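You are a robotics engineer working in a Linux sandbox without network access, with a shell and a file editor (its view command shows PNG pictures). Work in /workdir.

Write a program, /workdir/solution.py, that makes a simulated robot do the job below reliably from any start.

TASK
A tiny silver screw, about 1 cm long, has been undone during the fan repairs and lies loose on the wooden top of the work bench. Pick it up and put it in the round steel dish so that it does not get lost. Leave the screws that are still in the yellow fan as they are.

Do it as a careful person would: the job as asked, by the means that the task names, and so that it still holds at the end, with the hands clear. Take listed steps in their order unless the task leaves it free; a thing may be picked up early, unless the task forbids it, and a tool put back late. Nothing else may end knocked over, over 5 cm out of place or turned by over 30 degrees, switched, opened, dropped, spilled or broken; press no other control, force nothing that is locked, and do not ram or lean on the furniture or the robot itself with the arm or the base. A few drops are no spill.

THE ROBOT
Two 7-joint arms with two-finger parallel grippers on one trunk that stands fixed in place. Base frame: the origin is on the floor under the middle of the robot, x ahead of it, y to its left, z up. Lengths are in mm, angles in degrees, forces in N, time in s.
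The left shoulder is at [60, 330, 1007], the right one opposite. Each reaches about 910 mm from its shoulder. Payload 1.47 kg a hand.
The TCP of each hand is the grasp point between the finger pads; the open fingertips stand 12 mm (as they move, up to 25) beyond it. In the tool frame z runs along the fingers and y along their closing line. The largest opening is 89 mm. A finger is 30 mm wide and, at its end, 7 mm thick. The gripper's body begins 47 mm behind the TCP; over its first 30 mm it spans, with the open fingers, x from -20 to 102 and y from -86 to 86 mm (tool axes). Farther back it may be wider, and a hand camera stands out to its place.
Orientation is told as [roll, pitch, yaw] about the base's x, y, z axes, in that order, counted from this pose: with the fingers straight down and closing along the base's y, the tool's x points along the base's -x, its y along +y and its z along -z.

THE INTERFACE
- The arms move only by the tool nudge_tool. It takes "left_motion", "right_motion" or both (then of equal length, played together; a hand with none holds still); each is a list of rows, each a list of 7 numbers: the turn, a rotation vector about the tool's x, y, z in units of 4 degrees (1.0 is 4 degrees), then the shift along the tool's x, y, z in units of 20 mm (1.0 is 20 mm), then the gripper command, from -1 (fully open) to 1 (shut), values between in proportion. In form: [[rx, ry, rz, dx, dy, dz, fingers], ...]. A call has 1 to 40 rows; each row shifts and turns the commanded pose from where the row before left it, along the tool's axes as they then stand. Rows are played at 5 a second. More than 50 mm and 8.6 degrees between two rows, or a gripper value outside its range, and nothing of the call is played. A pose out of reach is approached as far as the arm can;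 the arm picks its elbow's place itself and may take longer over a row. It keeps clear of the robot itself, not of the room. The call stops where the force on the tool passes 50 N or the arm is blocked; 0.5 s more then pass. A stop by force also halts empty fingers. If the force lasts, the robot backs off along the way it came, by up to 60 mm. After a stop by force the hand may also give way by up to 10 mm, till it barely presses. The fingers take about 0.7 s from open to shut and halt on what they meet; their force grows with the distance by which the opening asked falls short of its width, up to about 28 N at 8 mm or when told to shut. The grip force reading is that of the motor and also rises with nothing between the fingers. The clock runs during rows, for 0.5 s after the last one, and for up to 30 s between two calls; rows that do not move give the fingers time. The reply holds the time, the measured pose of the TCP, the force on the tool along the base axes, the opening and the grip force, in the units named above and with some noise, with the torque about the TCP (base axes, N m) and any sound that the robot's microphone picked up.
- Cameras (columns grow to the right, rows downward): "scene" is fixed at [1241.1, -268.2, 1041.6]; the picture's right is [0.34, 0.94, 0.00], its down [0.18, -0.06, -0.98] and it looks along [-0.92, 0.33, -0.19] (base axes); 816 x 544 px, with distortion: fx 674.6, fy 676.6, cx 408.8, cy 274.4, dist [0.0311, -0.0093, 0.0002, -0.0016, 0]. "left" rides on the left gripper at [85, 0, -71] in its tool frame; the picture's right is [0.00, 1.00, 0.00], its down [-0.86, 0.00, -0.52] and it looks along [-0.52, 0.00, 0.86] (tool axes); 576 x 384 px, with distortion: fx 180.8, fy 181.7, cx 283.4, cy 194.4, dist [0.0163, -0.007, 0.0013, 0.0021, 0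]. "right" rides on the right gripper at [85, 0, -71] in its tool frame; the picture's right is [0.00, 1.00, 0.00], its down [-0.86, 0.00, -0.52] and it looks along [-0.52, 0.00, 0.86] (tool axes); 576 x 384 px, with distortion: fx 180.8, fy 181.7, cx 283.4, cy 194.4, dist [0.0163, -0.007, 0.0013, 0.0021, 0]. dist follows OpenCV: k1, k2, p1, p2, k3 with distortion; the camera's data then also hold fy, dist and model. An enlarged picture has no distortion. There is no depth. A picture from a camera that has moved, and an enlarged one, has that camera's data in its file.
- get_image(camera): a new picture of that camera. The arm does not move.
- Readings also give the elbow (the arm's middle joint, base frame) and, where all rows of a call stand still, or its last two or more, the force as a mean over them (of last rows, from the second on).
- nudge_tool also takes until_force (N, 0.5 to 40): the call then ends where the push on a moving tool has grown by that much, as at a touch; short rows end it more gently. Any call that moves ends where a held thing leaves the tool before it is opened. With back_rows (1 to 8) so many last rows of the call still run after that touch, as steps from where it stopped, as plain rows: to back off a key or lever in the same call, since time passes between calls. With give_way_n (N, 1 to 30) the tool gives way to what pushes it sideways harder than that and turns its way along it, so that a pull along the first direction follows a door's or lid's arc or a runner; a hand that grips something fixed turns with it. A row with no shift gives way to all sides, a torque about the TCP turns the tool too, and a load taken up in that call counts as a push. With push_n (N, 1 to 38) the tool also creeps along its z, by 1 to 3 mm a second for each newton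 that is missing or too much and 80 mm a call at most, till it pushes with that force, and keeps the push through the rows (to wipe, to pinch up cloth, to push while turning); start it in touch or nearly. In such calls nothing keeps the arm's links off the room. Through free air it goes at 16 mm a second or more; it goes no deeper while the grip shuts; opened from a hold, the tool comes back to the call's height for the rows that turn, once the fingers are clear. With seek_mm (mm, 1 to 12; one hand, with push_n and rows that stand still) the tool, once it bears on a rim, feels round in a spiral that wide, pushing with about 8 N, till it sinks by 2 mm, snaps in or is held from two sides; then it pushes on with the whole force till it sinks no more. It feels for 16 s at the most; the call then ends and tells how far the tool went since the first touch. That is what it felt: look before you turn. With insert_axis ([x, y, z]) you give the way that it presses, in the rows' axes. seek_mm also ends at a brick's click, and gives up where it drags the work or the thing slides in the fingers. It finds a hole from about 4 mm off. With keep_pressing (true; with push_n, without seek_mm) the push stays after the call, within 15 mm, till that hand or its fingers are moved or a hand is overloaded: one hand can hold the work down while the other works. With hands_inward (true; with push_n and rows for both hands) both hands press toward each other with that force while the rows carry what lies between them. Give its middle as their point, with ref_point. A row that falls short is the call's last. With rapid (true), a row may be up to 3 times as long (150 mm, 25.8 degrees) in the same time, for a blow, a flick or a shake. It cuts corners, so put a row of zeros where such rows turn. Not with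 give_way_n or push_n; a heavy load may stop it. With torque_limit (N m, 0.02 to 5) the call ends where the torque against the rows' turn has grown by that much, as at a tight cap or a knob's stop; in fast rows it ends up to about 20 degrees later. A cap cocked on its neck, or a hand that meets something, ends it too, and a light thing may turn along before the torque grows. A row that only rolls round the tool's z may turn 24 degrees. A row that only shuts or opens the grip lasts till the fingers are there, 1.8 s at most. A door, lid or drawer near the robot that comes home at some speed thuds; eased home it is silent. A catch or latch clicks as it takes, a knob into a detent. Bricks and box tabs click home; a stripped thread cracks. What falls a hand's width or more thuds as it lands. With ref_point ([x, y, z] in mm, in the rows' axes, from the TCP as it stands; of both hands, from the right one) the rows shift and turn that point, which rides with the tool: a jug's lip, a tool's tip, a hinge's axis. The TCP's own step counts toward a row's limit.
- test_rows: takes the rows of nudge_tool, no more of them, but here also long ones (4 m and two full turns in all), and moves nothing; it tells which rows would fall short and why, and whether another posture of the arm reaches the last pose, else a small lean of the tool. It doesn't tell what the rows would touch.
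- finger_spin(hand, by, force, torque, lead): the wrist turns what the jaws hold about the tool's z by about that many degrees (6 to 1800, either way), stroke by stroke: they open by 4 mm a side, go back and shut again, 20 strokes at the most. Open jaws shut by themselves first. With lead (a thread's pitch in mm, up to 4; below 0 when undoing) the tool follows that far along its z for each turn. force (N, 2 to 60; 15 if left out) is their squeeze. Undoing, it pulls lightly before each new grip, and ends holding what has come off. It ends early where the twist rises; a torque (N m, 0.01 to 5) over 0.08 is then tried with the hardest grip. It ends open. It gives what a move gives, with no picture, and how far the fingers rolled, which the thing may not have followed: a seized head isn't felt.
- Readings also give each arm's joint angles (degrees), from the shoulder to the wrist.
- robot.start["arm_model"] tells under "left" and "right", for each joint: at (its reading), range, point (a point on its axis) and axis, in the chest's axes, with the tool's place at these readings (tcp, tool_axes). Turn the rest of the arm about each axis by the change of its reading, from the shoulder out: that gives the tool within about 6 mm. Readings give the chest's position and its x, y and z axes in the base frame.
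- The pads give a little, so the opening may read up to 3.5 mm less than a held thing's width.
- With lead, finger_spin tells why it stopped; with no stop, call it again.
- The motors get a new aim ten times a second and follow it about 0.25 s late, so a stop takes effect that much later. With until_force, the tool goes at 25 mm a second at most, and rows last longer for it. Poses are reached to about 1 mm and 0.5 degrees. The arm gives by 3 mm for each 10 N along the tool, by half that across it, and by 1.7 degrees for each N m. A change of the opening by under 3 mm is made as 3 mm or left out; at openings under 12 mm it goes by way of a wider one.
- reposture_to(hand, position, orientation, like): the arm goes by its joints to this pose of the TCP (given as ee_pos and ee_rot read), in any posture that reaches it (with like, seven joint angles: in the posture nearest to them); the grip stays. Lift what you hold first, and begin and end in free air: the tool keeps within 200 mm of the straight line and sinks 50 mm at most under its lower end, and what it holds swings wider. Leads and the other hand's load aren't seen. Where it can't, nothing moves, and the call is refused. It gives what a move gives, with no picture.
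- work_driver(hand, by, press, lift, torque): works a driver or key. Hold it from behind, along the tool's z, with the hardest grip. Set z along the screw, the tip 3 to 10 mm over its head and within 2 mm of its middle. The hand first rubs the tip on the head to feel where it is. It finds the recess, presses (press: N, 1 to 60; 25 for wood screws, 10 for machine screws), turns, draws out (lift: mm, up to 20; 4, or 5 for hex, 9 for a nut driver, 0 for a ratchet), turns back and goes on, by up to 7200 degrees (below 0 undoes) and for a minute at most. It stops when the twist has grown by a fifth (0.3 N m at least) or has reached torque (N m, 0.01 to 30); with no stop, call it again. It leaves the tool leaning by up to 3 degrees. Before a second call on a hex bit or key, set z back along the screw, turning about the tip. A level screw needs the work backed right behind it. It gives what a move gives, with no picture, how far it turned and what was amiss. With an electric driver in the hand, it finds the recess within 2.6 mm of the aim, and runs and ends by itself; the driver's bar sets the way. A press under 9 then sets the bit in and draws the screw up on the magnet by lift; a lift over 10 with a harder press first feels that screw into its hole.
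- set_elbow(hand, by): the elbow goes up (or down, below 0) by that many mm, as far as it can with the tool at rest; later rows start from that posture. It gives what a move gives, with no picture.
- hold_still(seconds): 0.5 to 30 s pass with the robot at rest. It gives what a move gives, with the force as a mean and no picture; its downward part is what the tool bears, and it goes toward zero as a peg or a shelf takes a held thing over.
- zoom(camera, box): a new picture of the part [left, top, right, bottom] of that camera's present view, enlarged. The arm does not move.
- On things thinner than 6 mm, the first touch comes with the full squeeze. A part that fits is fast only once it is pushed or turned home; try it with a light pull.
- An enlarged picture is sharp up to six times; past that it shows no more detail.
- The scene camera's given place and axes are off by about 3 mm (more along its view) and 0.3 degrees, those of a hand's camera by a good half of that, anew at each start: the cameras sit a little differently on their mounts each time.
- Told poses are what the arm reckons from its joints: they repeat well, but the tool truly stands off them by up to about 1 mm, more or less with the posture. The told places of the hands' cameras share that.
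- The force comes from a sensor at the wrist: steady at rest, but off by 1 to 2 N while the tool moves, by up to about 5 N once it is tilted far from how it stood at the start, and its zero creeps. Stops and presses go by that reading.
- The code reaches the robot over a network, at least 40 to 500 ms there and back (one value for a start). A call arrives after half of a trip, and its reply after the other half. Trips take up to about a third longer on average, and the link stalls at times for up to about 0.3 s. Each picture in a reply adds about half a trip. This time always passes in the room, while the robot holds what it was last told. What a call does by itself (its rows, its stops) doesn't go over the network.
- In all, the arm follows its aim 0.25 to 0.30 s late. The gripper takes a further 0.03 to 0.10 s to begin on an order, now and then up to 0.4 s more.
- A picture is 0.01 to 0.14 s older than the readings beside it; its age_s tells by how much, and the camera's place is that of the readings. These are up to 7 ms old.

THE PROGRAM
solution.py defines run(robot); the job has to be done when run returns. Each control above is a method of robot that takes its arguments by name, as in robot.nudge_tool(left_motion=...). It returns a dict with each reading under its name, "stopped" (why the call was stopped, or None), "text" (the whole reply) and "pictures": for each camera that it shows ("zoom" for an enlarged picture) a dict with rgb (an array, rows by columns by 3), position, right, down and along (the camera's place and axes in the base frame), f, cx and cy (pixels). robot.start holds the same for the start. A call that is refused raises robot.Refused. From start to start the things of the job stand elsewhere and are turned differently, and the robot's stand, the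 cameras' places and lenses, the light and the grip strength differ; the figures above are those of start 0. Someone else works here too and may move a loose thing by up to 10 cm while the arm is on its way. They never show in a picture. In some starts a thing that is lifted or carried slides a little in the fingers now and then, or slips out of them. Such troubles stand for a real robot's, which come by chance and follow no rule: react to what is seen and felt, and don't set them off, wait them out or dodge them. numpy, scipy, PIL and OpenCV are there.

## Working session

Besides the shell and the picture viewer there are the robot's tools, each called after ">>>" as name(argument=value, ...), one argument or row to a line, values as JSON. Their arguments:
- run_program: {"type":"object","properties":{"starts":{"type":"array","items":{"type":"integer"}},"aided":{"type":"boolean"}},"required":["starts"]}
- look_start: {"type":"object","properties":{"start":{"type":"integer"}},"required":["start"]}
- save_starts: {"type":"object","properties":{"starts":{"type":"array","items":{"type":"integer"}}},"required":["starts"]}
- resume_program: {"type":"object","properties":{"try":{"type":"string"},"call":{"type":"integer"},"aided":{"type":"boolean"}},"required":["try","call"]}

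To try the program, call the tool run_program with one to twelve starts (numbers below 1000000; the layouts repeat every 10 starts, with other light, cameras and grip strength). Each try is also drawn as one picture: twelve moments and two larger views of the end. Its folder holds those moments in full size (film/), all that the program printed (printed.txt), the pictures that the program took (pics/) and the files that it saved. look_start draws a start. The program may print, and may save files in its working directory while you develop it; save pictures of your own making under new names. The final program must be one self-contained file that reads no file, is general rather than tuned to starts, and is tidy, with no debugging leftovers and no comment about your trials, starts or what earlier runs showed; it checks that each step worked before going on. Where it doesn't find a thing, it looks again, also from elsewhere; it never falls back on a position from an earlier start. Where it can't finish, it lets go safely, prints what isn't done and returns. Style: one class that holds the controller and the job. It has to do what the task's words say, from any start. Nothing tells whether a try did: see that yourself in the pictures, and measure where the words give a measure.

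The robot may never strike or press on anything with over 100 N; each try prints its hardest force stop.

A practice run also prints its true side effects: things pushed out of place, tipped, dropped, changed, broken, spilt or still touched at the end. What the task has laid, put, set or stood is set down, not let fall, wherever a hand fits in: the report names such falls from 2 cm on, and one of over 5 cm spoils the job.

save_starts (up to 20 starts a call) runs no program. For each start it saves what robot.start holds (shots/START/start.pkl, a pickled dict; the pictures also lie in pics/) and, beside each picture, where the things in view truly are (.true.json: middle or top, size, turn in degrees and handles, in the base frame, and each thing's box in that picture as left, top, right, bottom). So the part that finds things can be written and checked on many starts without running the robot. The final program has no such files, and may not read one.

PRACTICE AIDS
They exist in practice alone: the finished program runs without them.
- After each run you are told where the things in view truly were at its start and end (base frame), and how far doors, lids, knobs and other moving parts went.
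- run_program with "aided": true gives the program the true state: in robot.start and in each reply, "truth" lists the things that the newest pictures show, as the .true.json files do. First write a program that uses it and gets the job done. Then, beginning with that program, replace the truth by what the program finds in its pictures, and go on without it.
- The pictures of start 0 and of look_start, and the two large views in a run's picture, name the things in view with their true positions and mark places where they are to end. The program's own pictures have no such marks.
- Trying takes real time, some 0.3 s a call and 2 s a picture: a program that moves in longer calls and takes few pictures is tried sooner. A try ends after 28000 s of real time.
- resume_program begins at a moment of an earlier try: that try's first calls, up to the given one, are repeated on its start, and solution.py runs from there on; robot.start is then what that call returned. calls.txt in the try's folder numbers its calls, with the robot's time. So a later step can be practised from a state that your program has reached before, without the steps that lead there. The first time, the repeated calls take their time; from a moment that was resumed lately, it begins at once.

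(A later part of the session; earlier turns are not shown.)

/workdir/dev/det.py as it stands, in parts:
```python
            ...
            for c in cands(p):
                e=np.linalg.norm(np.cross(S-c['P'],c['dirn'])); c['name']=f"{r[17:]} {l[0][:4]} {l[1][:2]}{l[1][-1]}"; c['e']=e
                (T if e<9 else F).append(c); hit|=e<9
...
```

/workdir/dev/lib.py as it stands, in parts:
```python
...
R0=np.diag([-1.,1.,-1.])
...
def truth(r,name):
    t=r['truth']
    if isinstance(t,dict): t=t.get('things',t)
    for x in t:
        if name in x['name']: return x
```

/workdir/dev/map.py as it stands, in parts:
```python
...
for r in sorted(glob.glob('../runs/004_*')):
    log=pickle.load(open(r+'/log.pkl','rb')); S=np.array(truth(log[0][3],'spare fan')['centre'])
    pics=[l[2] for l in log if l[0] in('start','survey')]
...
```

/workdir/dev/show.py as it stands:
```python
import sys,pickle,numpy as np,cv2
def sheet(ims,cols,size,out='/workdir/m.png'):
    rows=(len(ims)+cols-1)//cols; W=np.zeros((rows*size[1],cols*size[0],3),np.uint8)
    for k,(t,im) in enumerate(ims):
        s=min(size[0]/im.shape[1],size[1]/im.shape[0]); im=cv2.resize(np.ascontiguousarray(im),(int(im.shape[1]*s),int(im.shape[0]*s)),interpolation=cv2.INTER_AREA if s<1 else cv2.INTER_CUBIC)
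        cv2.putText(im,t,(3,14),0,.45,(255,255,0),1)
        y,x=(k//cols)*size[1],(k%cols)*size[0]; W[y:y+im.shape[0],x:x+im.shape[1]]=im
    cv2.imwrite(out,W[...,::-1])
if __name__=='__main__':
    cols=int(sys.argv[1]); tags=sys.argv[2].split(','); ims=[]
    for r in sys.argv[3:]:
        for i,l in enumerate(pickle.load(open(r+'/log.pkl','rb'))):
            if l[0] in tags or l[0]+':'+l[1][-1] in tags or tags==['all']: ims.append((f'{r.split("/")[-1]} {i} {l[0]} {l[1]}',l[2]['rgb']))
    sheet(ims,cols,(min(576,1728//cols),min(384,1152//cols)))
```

View /workdir/m.png

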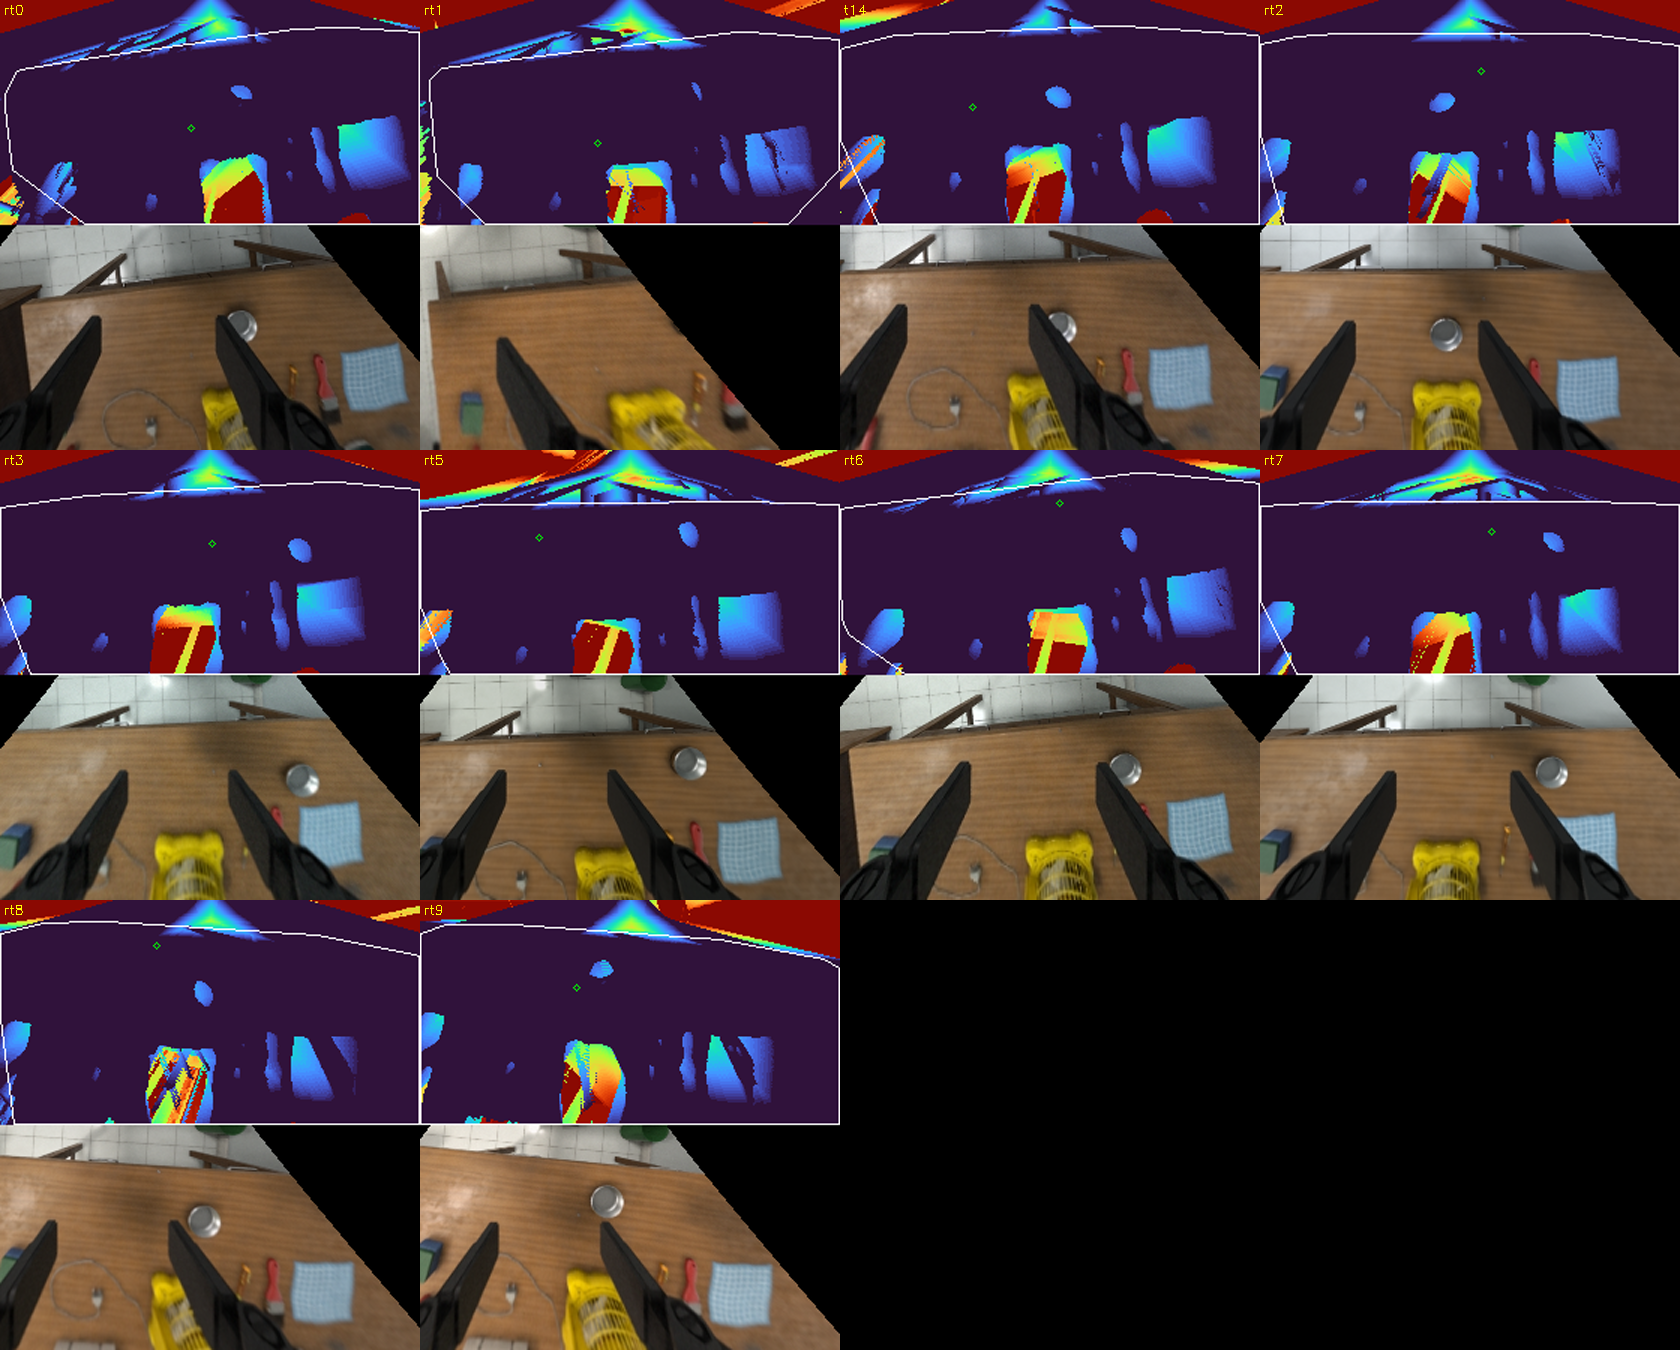

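```bash
cd /workdir; cat > dev/sol.py <<'E'
"""Pick the loose screw up from the bench and set it down in the steel dish.

Lengths are in mm and angles in degrees, in the base frame unless said otherwise.
A hand's place is a stance [x, y, z, swing, lean]: the spot between the pads where the
screw belongs, the height of the lowest fingertip corner, the hand's yaw counted from
its bearing from the shoulder, and how far the fingers slant away from the hand camera.
"""
import cv2
import numpy as np
from scipy import ndimage
from scipy.spatial.transform import Rotation

SIDE = {"left": 1, "right": -1}
FINGERS_DOWN = np.diag([-1.0, 1.0, -1.0])
ELBOW_UP = [20, 0, 0, 110, 0, 70, -145]
FULL_OPENING, GRASP_OPENING, RELEASE_OPENING = 89.0, 26.0, 18.0
TIP, PAD = 25.0, 15.0
RIM = 24.0
CELL, MAP_CORNER, MAP_SHAPE = 5.0, np.array([350.0, -700.0]), (150, 280, 50)

# Boxes round the nearly shut hand, in the tool frame: x from, x to, half width, z from, z to.
HAND_BOXES = [(-15, 15, 20, 15, 25), (-15, 15, 27, -20, 15), (-15, 15, 45, -45, -20),
              (-22, 22, 65, -80, -45), (-52, 40, 52, -180, -80), (70, 108, 16, -100, -65)]


class ScrewJob:
    def __init__(self, robot):
        self.robot = robot
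        self.reading = robot.start
        self.opening = {hand: FULL_OPENING for hand in SIDE}
        self.camera_shift = {hand: 0.0 for hand in SIDE}
        self.bench = None
        self.solid = np.ones(MAP_SHAPE, bool)
        self.bare_votes = np.zeros(MAP_SHAPE[:2], int)
        self.on_bench = None
        self.room = None
        self.dish = None
        self.dish_radius = None

    # Pictures

    @staticmethod
    def project(picture, points):
        offset = np.asarray(points, float) - picture["position"]
        depth = np.maximum(offset @ picture["along"], 1e-3)
        x = np.clip(offset @ picture["right"] / depth, -2.5, 2.5)
        y = np.clip(offset @ picture["down"] / depth, -2.5, 2.5)
        k1, k2, p1, p2, k3 = picture.get("dist", np.zeros(5))
        r2 = x * x + y * y
        gain = 1 + r2 * (k1 + r2 * (k2 + r2 * k3))
        u = x * gain + 2 * p1 * x * y + p2 * (r2 + 2 * x * x)
        v = y * gain + 2 * p2 * x * y + p1 * (r2 + 2 * y * y)
        return picture["f"] * u + picture["cx"], picture.get("fy", picture["f"]) * v + picture["cy"]

    @staticmethod
    def ray(picture, u, v):
        """Unit direction of a pixel; meant for enlarged pictures, which have no distortion."""
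        way = (np.array(picture["along"]) + np.array(picture["right"]) * (u - picture["cx"]) / picture["f"]
               + np.array(picture["down"]) * (v - picture["cy"]) / picture["f"])
        return way / np.linalg.norm(way)

    @staticmethod
    def behind_hand(picture, points):
        """Which points the camera's own gripper hides."""
        tcp, axes, opening = picture["tool"]
        eye, local = (picture["position"] - tcp) @ axes, (points - tcp) @ axes
        way = local - eye
        hidden = np.zeros(points.shape[:-1], bool)
        for x in np.linspace(-PAD - 1, PAD + 1, 5):
            part = (x - eye[0]) / np.minimum(way[..., 0], -1e-6)
            y, z = np.abs(eye[1] + part * way[..., 1]), eye[2] + part * way[..., 2]
            outer = opening / 2 + np.interp(z, [-45, -25, 8, 16], [65, 22, 17, 10])
            finger = (z < TIP + 2) & (y > opening / 2 - 2) & (y < outer)
            hidden |= (part < 1) & (finger | ((z < -25) & (y < outer)))
        return hidden

    @classmethod
    def sample(cls, picture, image, points):
        """The image's values at a 2D array of points, and which of the points are in view."""
        u, v = cls.project(picture, points)
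        rows, columns = image.shape[:2]
        seen = (u >= 0) & (u <= columns - 1) & (v >= 0) & (v <= rows - 1)
        seen &= (points - picture["position"]) @ picture["along"] > 20
        if "tool" in picture:
            seen &= ~cls.behind_hand(picture, points)
        return cv2.remap(image, u.astype(np.float32), v.astype(np.float32), cv2.INTER_LINEAR), seen

    @staticmethod
    def log_colour(rgb, blur=0.8):
        return np.log(cv2.GaussianBlur(rgb.astype(np.float32), (0, 0), blur) + 4)

    @staticmethod
    def is_wood(colour):
        red, yellow = colour[..., 0] - colour[..., 1], colour[..., 1] - colour[..., 2]
        return ((red > 0.07) & (red + yellow > 0.2) & (yellow < 0.85)
                & (yellow < 2.2 * red + 0.1) & (red < 1.5 * yellow + 0.1))
E
cat > dev/logs.py <<'E'
import glob,pickle,numpy as np
from lib import truth,R0,Rot
def load(r):
    log=pickle.load(open(r+'/log.pkl','rb')); st=log[0][3]; mount={}
    for l in log[:3]:
        h=l[1]
        if h=='scene': continue
        R=Rot.from_euler('xyz',st[h+'_ee_rot'],degrees=True).as_matrix()@R0; p=l[2]
        C=np.array([p['right'],p['down'],p['along']]).T
        mount[h]=(R.T@C,R.T@(np.array(p['position'])-st[h+'_ee_pos']))
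    W=dict(start=89,survey=0,tile=0,tips=0,held=7,overdish=7,done=18)
    for l in log:
        h=l[1].rstrip('z'); p=l[2]
        for k in('position','right','down','along'): p[k]=np.array(p[k],float)
        if h in mount:
            C=np.array([p['right'],p['down'],p['along']]).T; R=C@mount[h][0].T
            p['tool']=(p['position']-R@mount[h][1],R,W.get(l[0],26))
    return log
RUNS=sorted(glob.glob('../runs/004_*'))
E
cat > dev/hm.py <<'E'
from logs import *
from sol import *
from show import sheet
ims=[]
for r in RUNS[1],RUNS[8]:
    for l in load(r):
        if l[0] in('start','survey','near','straddle','overdish','done') and 'tool' in l[2] and (l[1][0]=='r' or l[0] not in('start','survey')):
            p=l[2]; H,W=p['rgb'].shape[:2]; v,u=np.mgrid[:H,:W]
            K=np.array([[p['f'],0,p['cx']],[0,p.get('fy',p['f']),p['cy']],[0,0,1.]])
            xy=cv2.undistortPoints(np.dstack([u,v]).reshape(-1,1,2).astype(float),K,np.array(p.get('dist',[0]*5),float)).reshape(H,W,2)
            P=p['position']+300*(p['along']+xy[...,:1]*p['right']+xy[...,1:]*p['down'])
            m=ScrewJob.behind_hand(p,P); im=p['rgb'].copy(); im[m^ndimage.binary_erosion(m,iterations=2)]=(0,255,0)
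            ims.append((l[0],im))
sheet(ims,4,(432,288))
E
cd dev; python3 hm.py
```

```text
(no output)
```

View /workdir/m.png

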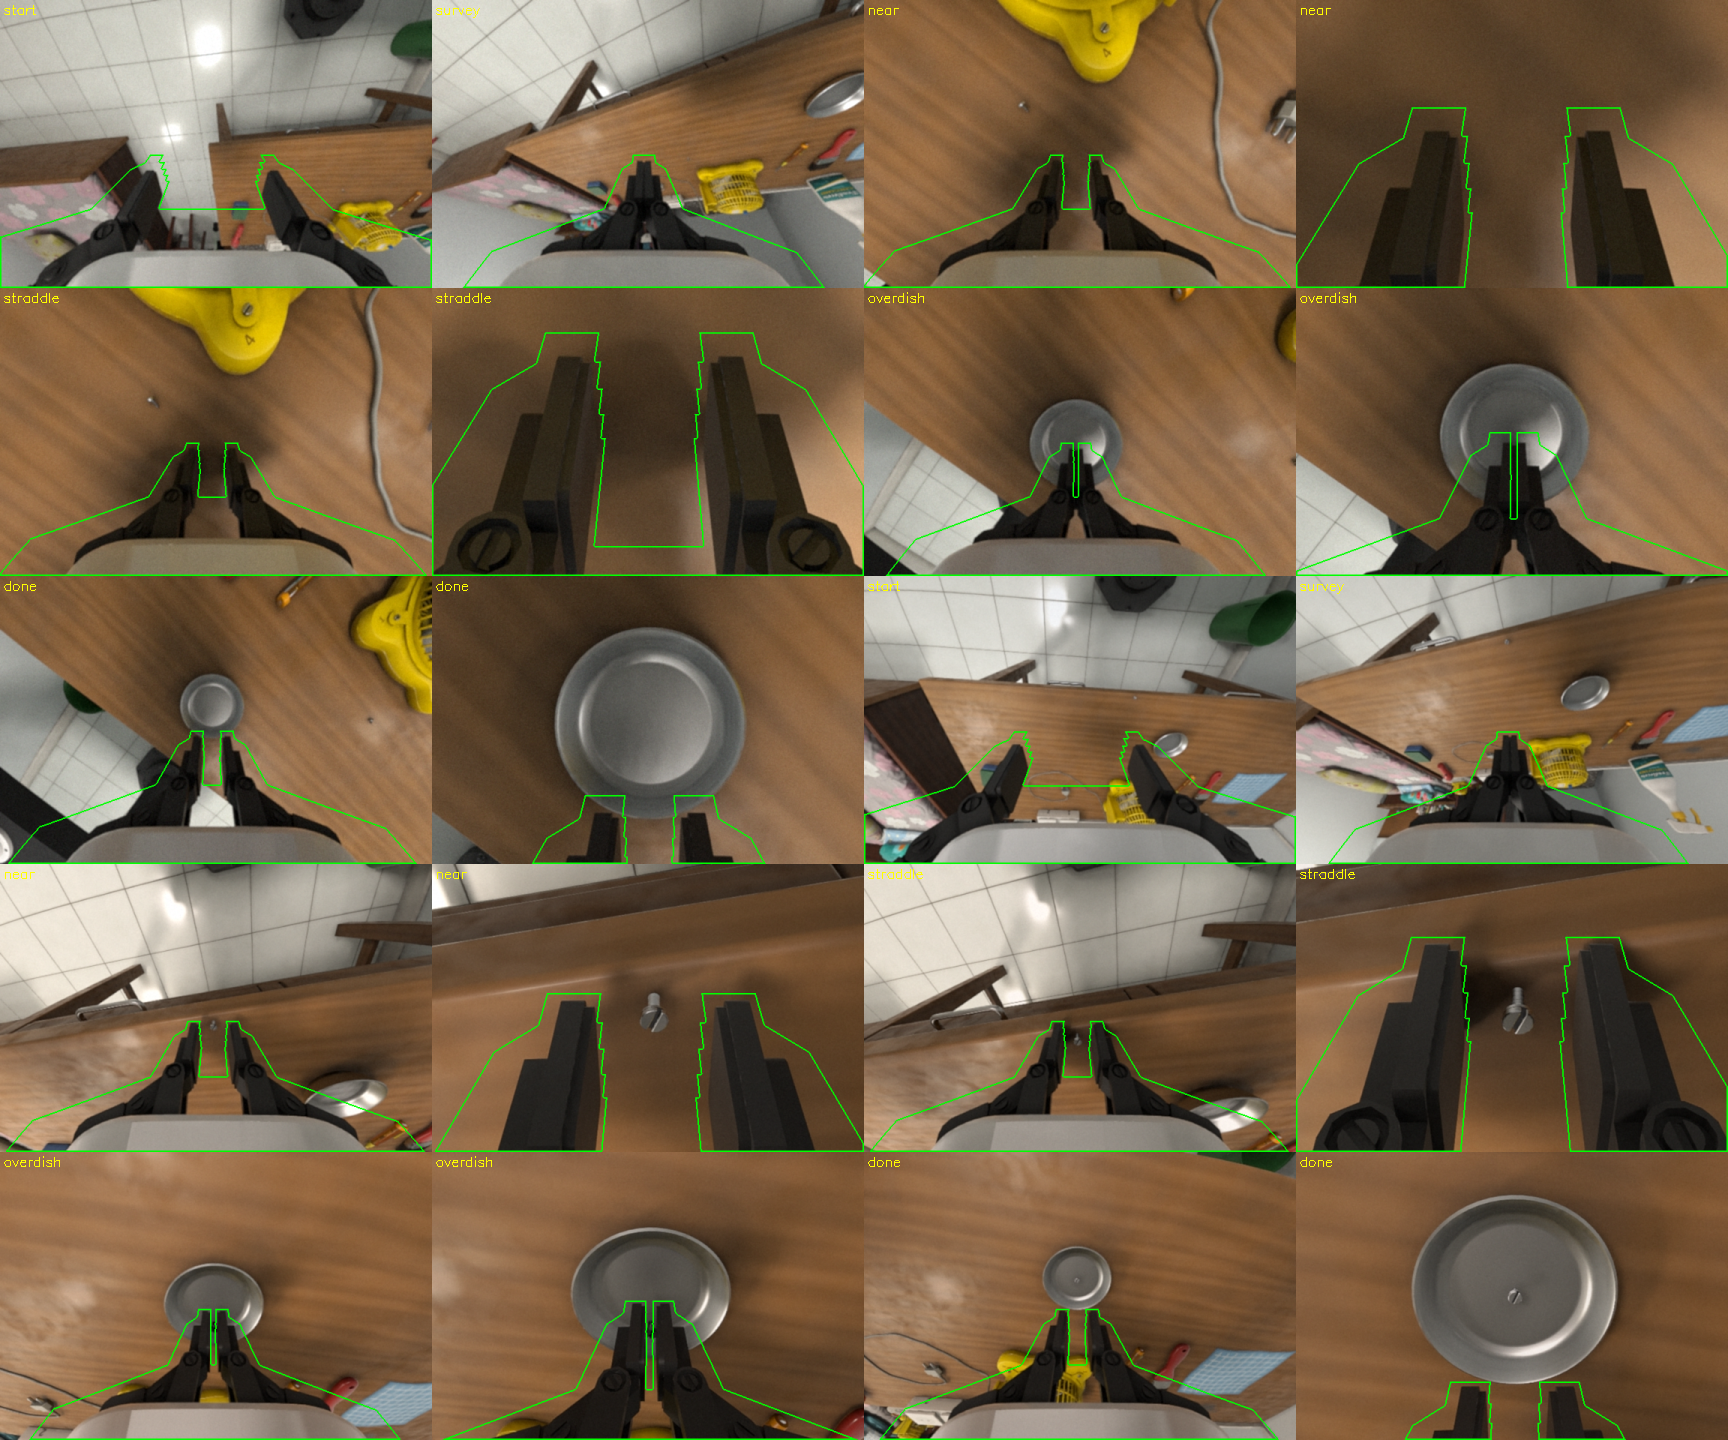

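```bash
cd /workdir; sed -i 's/\[65, 22, 17, 10\]/[52, 19, 15, 9.5]/' dev/sol.py; cat >> dev/sol.py <<'E'

    @staticmethod
    def grid(xs, ys, z):
        x, y = np.meshgrid(xs, ys, indexing="ij")
        return np.dstack([x, y, np.full_like(x, z)])

    # The bench and what stands on it

    def measure_bench(self, pictures, heights):
        """Take the height at which the wood's grain agrees best between the pictures."""
        layers = []
        for picture in pictures:
            colour = self.log_colour(picture["rgb"])
            wood = ndimage.binary_erosion(self.is_wood(colour), np.ones((3, 3)))
            layers.append(np.dstack([colour.mean(2), wood]).astype(np.float32))
        scores = np.zeros(len(heights))
        for index, z in enumerate(heights):
            points = self.grid(np.arange(400, 1000, 3.0), np.arange(-600, 600, 6.0), z)
            grains = []
            for picture, layer in zip(pictures, layers):
                values, seen = self.sample(picture, layer, points)
                wood = (seen & (values[..., 1] > 0.99)).astype(np.float32)
                fine, coarse = (cv2.GaussianBlur(values[..., 0] * wood, (0, 0), blur)
                                / (cv2.GaussianBlur(wood, (0, 0), blur) + 1e-6) for blur in (1, 4))
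                grain = np.clip(fine - coarse, -0.05, 0.05) * wood
                for other, other_wood in grains:
                    norm = np.sqrt((grain ** 2 * other_wood).sum() * (other ** 2 * wood).sum() + 1e-9)
                    overlap = min(1.0, np.sqrt((wood * other_wood).sum() / 4000))
                    scores[index] += (grain * other).sum() / norm * overlap
                grains.append((grain, wood))
        self.bench = float(heights[scores.argmax()])
        return scores.max() > 0.3

    def map_bench(self, pictures):
        """Carve away the space through which wood is seen; what is left may be a thing."""
        for picture in pictures:
            wood = ndimage.binary_erosion(self.is_wood(self.log_colour(picture["rgb"])), np.ones((3, 3)))
            for level in range(MAP_SHAPE[2]):
                points = self.grid(*(MAP_CORNER[k] + CELL * np.arange(MAP_SHAPE[k]) for k in (0, 1)),
                                   self.bench + 2 + CELL * level)
                values, seen = self.sample(picture, wood.astype(np.float32), points)
                free = seen & (values > 0.99)
                self.solid[..., level] &= ~free
                if level == 0:
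                    self.bare_votes += free
        past_edge = np.cumsum(ndimage.binary_opening(self.bare_votes >= 2, np.ones((7, 7))), axis=0)
        self.on_bench = ndimage.binary_dilation(past_edge > 0, iterations=3)
        things = np.cumprod(self.solid, axis=2).astype(bool) & (past_edge > 8)[..., None]
        if self.dish is not None:
            things[np.linalg.norm(points[..., :2] - self.dish, axis=2) < self.dish_radius + 10] = False
            self.solid[np.linalg.norm(points[..., :2] - self.dish, axis=2) < self.dish_radius + 10] = False
        self.room = ndimage.distance_transform_edt(~things, sampling=CELL) - CELL

    def cell(self, points):
        index = np.round((points - np.append(MAP_CORNER, self.bench + 2)) / CELL).astype(int)
        return tuple(np.clip(index[..., k], 0, MAP_SHAPE[k] - 1) for k in range(3))

    def find_dish(self, pictures, near=None):
        """Look for a grey disc ringed by wood at the height of the rim."""
        if near is None:
            xs, ys = np.arange(400, 1000, 2.0), np.arange(-600, 600, 2.0)
        else:
            xs, ys = (middle + np.arange(-190, 191, 2.0) for middle in near)
        points = self.grid(xs, ys, self.bench + RIM)
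        grey, wood, views = np.zeros((3, len(xs), len(ys)), np.float32)
        for picture in pictures:
            colour, seen = self.sample(picture, self.log_colour(picture["rgb"]), points)
            grey += seen & (np.ptp(colour, axis=2) < 0.2) & (colour[..., 1] > 3.5)
            wood += seen & self.is_wood(colour)
            views += seen
        distance = 2 * np.hypot(*np.mgrid[-40:41, -40:41])

        def share(layer, inner, outer):
            ring = (np.clip(distance - inner + 1, 0, 2) * np.clip(outer - distance + 1, 0, 2) / 4).astype(np.float32)
            count, total = (cv2.filter2D(a, -1, ring, borderType=cv2.BORDER_CONSTANT) for a in (layer, views))
            return count / np.maximum(total, 0.5 * ring.sum())

        best = (0.0, None, None)
        for radius in [self.dish_radius] if self.dish_radius else range(38, 66, 2):
            score = share(grey, -1, radius) * share(grey, radius - 7, radius) * share(wood, radius, radius + 9)
            index = np.unravel_index(score.argmax(), score.shape)
            if score[index] > best[0]:
                best = (score[index], points[index][:2], radius)
        self.score = best[0]
        if best[0] < 0.4:
            return False
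        self.dish, self.dish_radius = best[1:]
        return True

    # The screw

    def silver_specks(self, picture):
        """Sightings of screw-like things on the wood in an enlarged picture, the likeliest first."""
        eye, (rows, columns) = picture["position"], picture["rgb"].shape[:2]
        scale = picture["f"] * max(-self.ray(picture, columns / 2, rows / 2)[2], 0.35) / (eye[2] - self.bench)
        colour = self.log_colour(picture["rgb"], max(0.8, 0.5 * scale))
        warmth = colour[..., 0] - colour[..., 2]
        around = cv2.morphologyEx(warmth, cv2.MORPH_CLOSE, np.ones((int(20 * scale) | 1,) * 2))
        pale = around - warmth > 0.55 * np.maximum(around, 0.3)
        _, _, stats, centres = cv2.connectedComponentsWithStats(pale.astype(np.uint8))
        sightings = []
        for (_, _, width, height, area), centre in zip(stats[1:], centres[1:]):
            way = self.ray(picture, *centre)
            if way[2] > -0.25:
                continue
            point = eye + way * (self.bench + 5 - eye[2]) / way[2]
            pixel = (point - eye) @ picture["along"] / picture["f"]
            if area * pixel ** 2 > 5 and max(width, height) * pixel < 30 and self.on_bench[self.cell(point)[:2]]:
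                sightings.append(self.inspect(picture, point))
        return sorted(filter(None, sightings), key=lambda sighting: -sighting["score"])

    def inspect(self, picture, point):
        """Judge a speck on a patch square to the line of sight, at three samples a millimetre."""
        eye = picture["position"]
        way = (point - eye) / np.linalg.norm(point - eye)
        across = np.cross(way, [0, 0, 1.0])
        across /= np.linalg.norm(across)
        frame = np.array([across, np.cross(way, across)])
        offsets = np.dstack(np.meshgrid(*[np.arange(-66, 67) / 3] * 2))
        points = point + offsets @ frame
        rgb, seen = self.sample(picture, cv2.GaussianBlur(picture["rgb"].astype(np.float32), (0, 0), 0.7), points)
        if self.dish is not None:
            part = (self.bench + RIM - eye[2]) / (points[..., 2:] - eye[2])
            seen &= np.linalg.norm((eye + part * (points - eye))[..., :2] - self.dish, axis=2) > self.dish_radius + 2
        colour, distance = self.log_colour(rgb, 1.0), np.linalg.norm(offsets, axis=2)
        warmth, wood = colour[..., 0] - colour[..., 2], self.is_wood(colour)
        ring = seen & (distance > 9) & (distance < 17)
        if (ring & wood).sum() < 1200:
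            return None
        ground = np.median(colour[ring & wood], axis=0)
        pallor = 1 - warmth / np.median(warmth[ring & wood])
        disc = cv2.getStructuringElement(cv2.MORPH_ELLIPSE, (9, 9))
        _, labels = cv2.connectedComponents(cv2.morphologyEx((seen & (pallor > 0.45)).astype(np.uint8),
                                                             cv2.MORPH_CLOSE, disc))
        middle = labels[(distance < 4) & (labels > 0)]
        if not middle.size:
            return None
        blob = labels == np.bincount(middle).argmax()
        area, centre = blob.sum() / 9, offsets[blob].mean(0)
        if not 18 < area < 90:
            return None
        axes = np.linalg.eigh(np.cov(offsets[blob].T))[1]
        width, length = np.ptp(offsets[blob] @ axes, axis=0)
        gap = ndimage.distance_transform_edt(~blob) / 3
        bare = wood & (np.abs(pallor) < 0.45)
        alone = bare[seen & (gap > 2) & (gap < 7)].mean()
        gaudy = (np.ptp(colour, axis=2) > np.ptp(ground) + 0.45)[seen & (gap < 5)].mean()
        silver = np.percentile(pallor[blob], 75)
        shine = np.percentile(colour[blob][:, 1], 80) - ground[1]
        whole = seen[gap < 0.7].all()
        ok = whole and 4 < width < 10.5 and 6 < length < 14.5 and alone > 0.6 and gaudy < 0.03 and silver > 0.6 and shine > -0.25
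        if not ok and not DEBUG:
            return None
        axis = axes[:, 1] @ frame
        axis = axis - way * axis[2] / way[2]
        lying = length > 1.25 * width and abs(axes[0, 1]) > 0.35
        point = point + centre @ frame
        return {"eye": eye, "point": eye + (point - eye) * (self.bench + 5 - eye[2]) / (point[2] - eye[2]),
                "axis": np.degrees(np.arctan2(axis[1], axis[0])) if lying else None,
                "score": alone * min(silver, 0.9) * min(area, 40) * min(width, 6),
                "dbg": dict(ok=ok, whole=whole, area=area, wid=width, len=length, alone=alone, gaudy=gaudy, silver=silver, shine=shine, rgb=rgb.astype(np.uint8))}
DEBUG=False
E
cat > dev/t1.py <<'E'
from logs import *
import sol,time
from sol import *
from show import sheet
sol.DEBUG=True
class Fake: start={}
T=[];F=[];maps=[]
for r in RUNS:
    log=load(r); S=np.array(truth(log[0][3],'spare fan')['centre']); D=np.array(truth(log[0][3],'dish')['centre'])
    j=ScrewJob(Fake()); pics=[l[2] for l in log if l[0] in('start','survey')]
    t=time.time(); j.measure_bench(pics[:3],np.arange(600,920,3.)); j.measure_bench(pics[:5],j.bench+np.arange(-12,12.1,1)); t1=time.time()
    ok=j.find_dish(pics[3:]); t2=time.time(); j.map_bench(pics); 
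    print(r,j.bench,ok,round(float(j.score),2),j.dish-D[:2],j.dish_radius,np.diff([t,t1,t2,time.time()]).round(1))
    H=(j.room<0).sum(2)*5; im=cv2.applyColorMap(np.clip(H,0,255).astype(np.uint8),cv2.COLORMAP_TURBO)[...,::-1].copy(); im[~j.on_bench]=128; maps.append((r[-2:],im))
    o=[]
    for i,l in enumerate(log):
        p=l[2]
        if l[0] in('high','hover','near','overdish','done') and 'z' not in l[1] and 'tool' in p:
            t=truth(l[3],'dish'); D=np.array(t['centre']) if t else D
            ok=j.find_dish([p],j.dish); o.append(f"{l[0][:4]} {j.score:.2f} {np.linalg.norm(j.dish-D[:2]):.0f}")
        if l[0] not in('tile','hover','near','straddle') or 'z' not in l[1]: continue
        t=truth(l[3],'spare fan'); S=np.array(t['centre']) if t else S
        u,v=j.project(p,S); H,W=p['rgb'].shape[:2]; vis=5<u<W-5 and 5<v<H-5 and (S-p['position'])@p['along']>0
        hit=False
        for c in j.silver_specks(p):
            d=c['point']-c['eye']; e=np.linalg.norm(np.cross(S-c['point'],d))/np.linalg.norm(d); c['name']=f"{r[17:]} {l[0][:4]} {l[1][:2]}"; c['e']=e
            (T if e<9 else F).append(c); hit|=e<9 and c['dbg']['ok']
        if vis and not hit: print('   miss',i,l[0],l[1],round(u),round(v))
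    print('   ',o)
print(len(T),len(F),sum(c['dbg']['ok'] for c in F),'lying',[(c['name'],c['axis']) for c in T if c['axis'] is not None])
for k in('area','len','wid','alone','gaudy','silver','shine'):
    print(k,np.percentile([c['dbg'][k] for c in T],[0,2,10,50,90,98,100]).round(2),np.percentile([c['dbg'][k] for c in F],[0,10,50,90,100]).round(2))
def im(s):
    c=s['dbg']; a=cv2.resize(c['rgb'],(172,172)).copy()
    cv2.putText(a,f"a{c['area']:.0f} l{c['len']:.0f} w{c['wid']:.1f} g{c['silver']:.2f}",(2,150),0,.42,(255,255,255),1)
    cv2.putText(a,f"b{c['shine']:.2f} r{c['alone']:.2f} y{c['gaudy']:.2f}",(2,166),0,.42,(255,255,255),1)
    return (s['name']+(' OK' if c['ok'] else ''),a)
sheet([im(c) for c in sorted(T,key=lambda c:c['score']*c['dbg']['ok'])[:10]+sorted(F,key=lambda c:-c['score']-1000*c['dbg']['ok'])[:30]],10,(172,172))
sheet(maps,4,(420,225),'/workdir/m1.png')
E
cd dev; python3 t1.py
```

```text
../runs/004_start0 759.0 True 0.67 [-2.  0.] 48 [1.6 0.6 1. ]
    ['high 0.83 3', 'hove 0.62 4', 'near 0.00 4', 'over 0.81 3', 'done 0.82 2']
../runs/004_start1 762.0 True 0.62 [-5.  0.] 46 [1.6 0.6 1. ]
    ['high 0.79 10', 'hove 0.34 10', 'near 0.00 10', 'over 0.78 2', 'done 0.76 2']
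../runs/004_start14 760.0 True 0.73 [-4. -4.] 50 [1.6 0.6 1. ]
   miss 7 tile leftz 10 54
    ['high 0.16 6', 'hove 0.00 6', 'near 0.00 6', 'over 0.53 6', 'done 0.83 3']
../runs/004_start2 764.0 True 0.54 [-1.  2.] 48 [1.6 0.6 1. ]
    ['high 0.74 2', 'hove 0.70 5', 'near 0.20 5', 'over 0.63 4', 'done 0.76 2']
../runs/004_start3 759.0 True 0.74 [ 0. -4.] 48 [1.6 0.6 1. ]
    ['high 0.84 6', 'hove 0.84 6', 'near 0.23 6', 'over 0.89 3', 'done 0.87 2']
../runs/004_start5 761.0 True 0.66 [-4.  1.] 48 [1.6 0.6 1. ]
    ['high 0.00 4', 'hove 0.00 4', 'near 0.00 4', 'over 0.84 4', 'done 0.82 4']
../runs/004_start6 761.0 True 0.65 [-1. -1.] 48 [1.5 0.6 1. ]
   miss 21 tile scenez 53 276
    ['high 0.85 6', 'hove 0.88 7', 'near 0.85 11', 'over 0.88 3', 'done 0.89 1']
../runs/004_start7 762.0 True 0.63 [-5. -1.] 50 [1.6 0.6 1. ]
    ['high 0.86 6', 'hove 0.84 9', 'near 0.81 10', 'over 0.66 3', 'done 0.74 4']
../runs/004_start8 760.0 True 0.64 [-4. -2.] 48 [1.5 0.6 1. ]
   miss 20 tile scenez 719 374
    ['high 0.84 6', 'hove 0.75 6', 'near 0.67 8', 'over 0.61 4', 'done 0.75 4']
../runs/004_start9 758.0 True 0.65 [2. 1.] 48 [1.6 0.6 1. ]
    ['high 0.79 2', 'hove 0.75 2', 'near 0.84 2', 'over 0.66 3', 'done 0.79 3']
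80 87 4 lying []
area [25.   31.78 41.6  48.61 53.34 58.57 61.78] [18.78 20.4  40.11 82.2  89.78]
len [ 7.68  8.54  9.32 10.68 11.68 12.03 12.12] [ 6.4   8.02 18.65 28.03 40.69]
wid [3.81 4.36 6.67 7.02 7.37 7.69 8.02] [ 1.29  2.36  3.98  5.87 20.63]
alone [0.92 0.95 1.   1.   1.   1.   1.  ] [0.   0.16 0.79 1.   1.  ]
gaudy [0. 0. 0. 0. 0. 0. 0.] [0.   0.   0.   0.29 0.6 ]
silver [0.7  0.73 0.82 0.98 1.05 1.07 1.14] [0.48 0.52 0.73 0.95 1.16]
shine [-0.08  0.01  0.15  0.37  0.67  0.82  0.86] [-0.89 -0.09  0.26  0.72  1.48]
```

View /workdir/m.png

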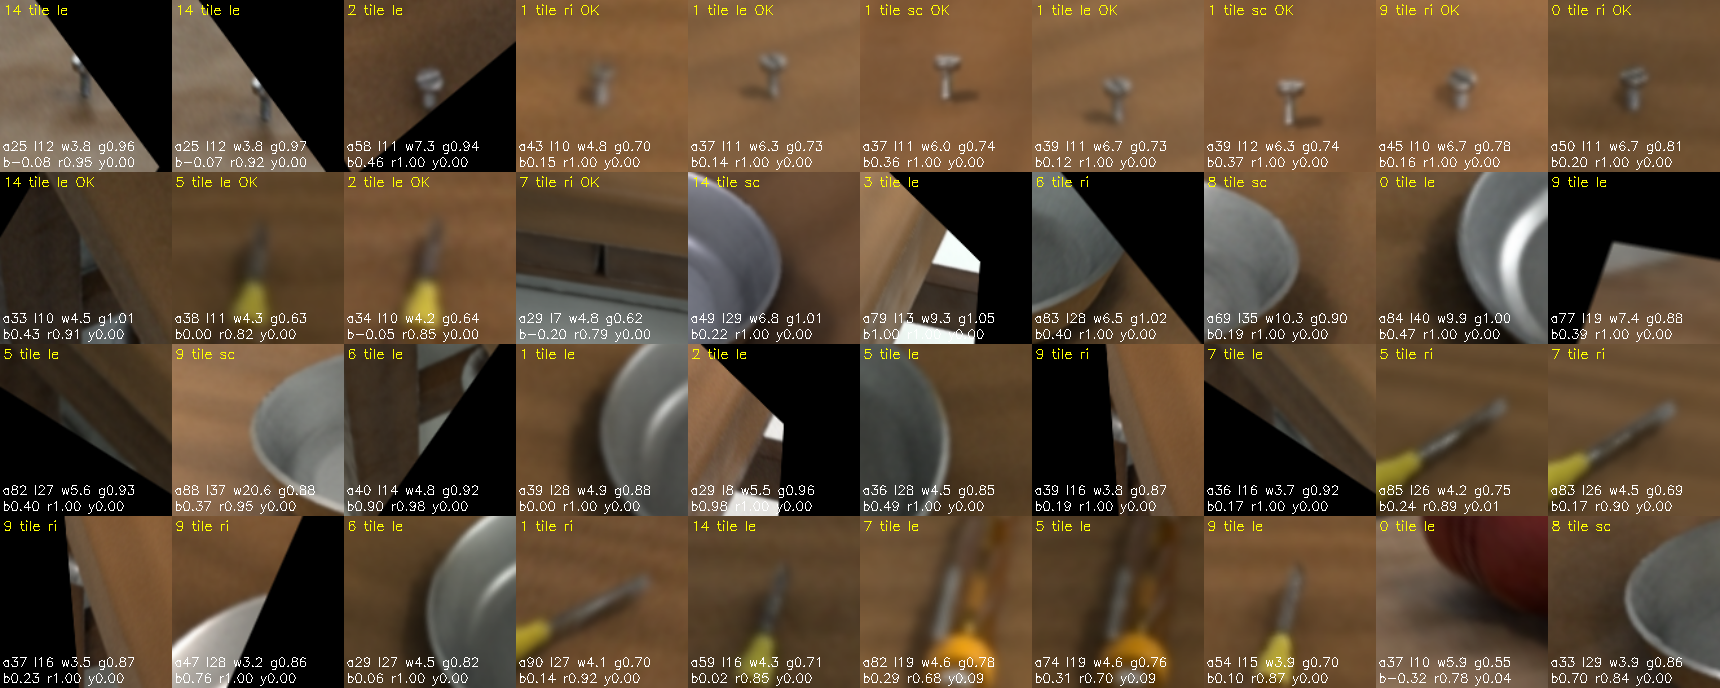

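View /workdir/m1.png

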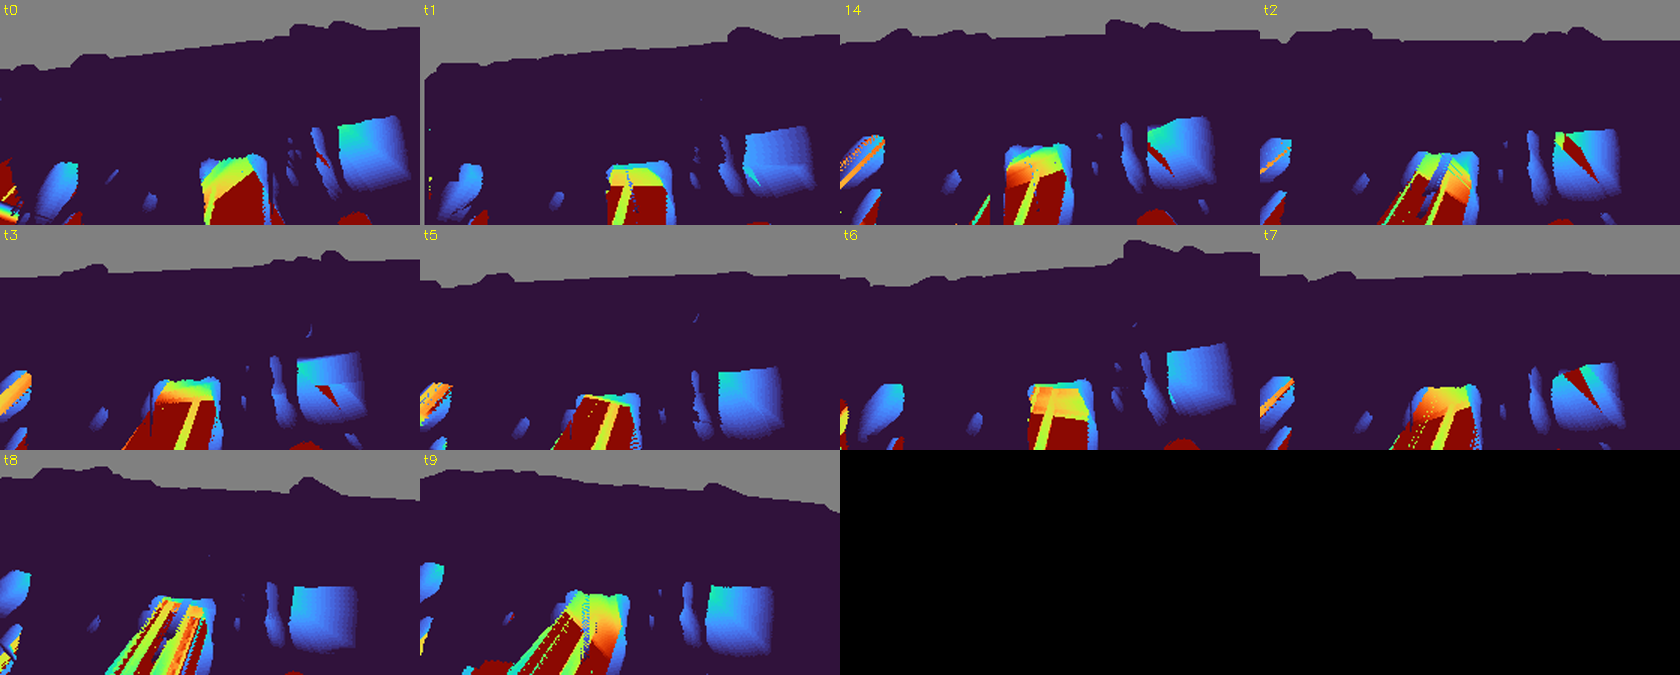

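```bash
cd /workdir/dev; cat > t2.py <<'E'
from logs import *
import sol,time
from sol import *
class Fake: start={}
logs=[load(r) for r in RUNS]
for rim in(16,18,20,22,24):
    sol.RIM=rim; E=[];Rr=[];Sc=[]
    for log in logs:
        D=np.array(truth(log[0][3],'dish')['centre']); j=ScrewJob(Fake()); j.bench=760.
        j.find_dish([l[2] for l in log if l[0]=='survey']); Rr.append(j.dish_radius); Sc.append(j.score); E.append(np.linalg.norm(j.dish-D[:2]))
        for l in log:
            if l[0] in('high','hover','near','overdish','done') and 'z' not in l[1] and 'tool' in l[2]:
                t=truth(l[3],'dish'); D=np.array(t['centre']) if t else D
                if j.find_dish([l[2]],j.dish): E.append(np.linalg.norm(j.dish-D[:2]))
    print(rim,Rr,np.mean(Sc).round(2),np.percentile(E,[50,90,100]).round(1))
E
python3 t2.py
cat > t3.py <<'E'
from logs import *
from sol import *
from show import sheet
class Fake: start={}
ims=[]
for r in RUNS:
    log=load(r); j=ScrewJob(Fake()); j.bench=760.; D=np.array(truth(log[0][3],'dish')['centre'])
    for l in log:
        t=truth(l[3],'dish'); D=np.array(t['centre']) if t else D
        if (l[0]=='done' and 'z' in l[1] and 'tool' in l[2]) or (l[0] in('tile','overdish') and 'tool' in l[2] and 'z' in l[1]):
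            p=l[2]; a=np.arange(-50,50.1,.5); P=j.grid(D[0]+a,D[1]+a,768.)
            L,seen=j.sample(p,j.log_colour(p['rgb']).mean(2),P); rr=np.hypot(*np.meshgrid(a,a))
            if not seen[rr<36].all(): continue
            L=cv2.GaussianBlur(L,(0,0),1.)
            gx,gy=np.gradient(L,.5); b=lambda q:cv2.GaussianBlur(q,(0,0),5)
            A,B,C=b(gx*gx),b(gy*gy),b(gx*gy); m=np.sqrt(np.maximum((A+B)/2-np.hypot((A-B)/2,C),0))
            rgb,_=j.sample(p,p['rgb'],P)
            ims.append((f'{r[-2:]} {l[0]} {m[rr<25].max():.3f} {m[rr<36].max():.3f}',np.hstack([rgb,np.dstack([np.clip(m*4000,0,255).astype(np.uint8)]*3)])))
sheet(ims,5,(340,170))
E
python3 t3.py
```

```text
16 [50, 48, 50, 50, 50, 48, 50, 50, 48, 48] 0.51 [ 4.1 10.2 15.8]
18 [50, 48, 50, 50, 50, 48, 50, 50, 48, 48] 0.58 [ 3.   7.4 10.8]
20 [48, 48, 50, 50, 50, 48, 50, 50, 48, 48] 0.64 [2.2 4.1 8.1]
22 [48, 48, 50, 48, 50, 50, 48, 50, 48, 48] 0.65 [2.2 4.  4.5]
24 [48, 48, 50, 50, 48, 48, 48, 50, 48, 48] 0.63 [3.6 6.1 8.5]
```

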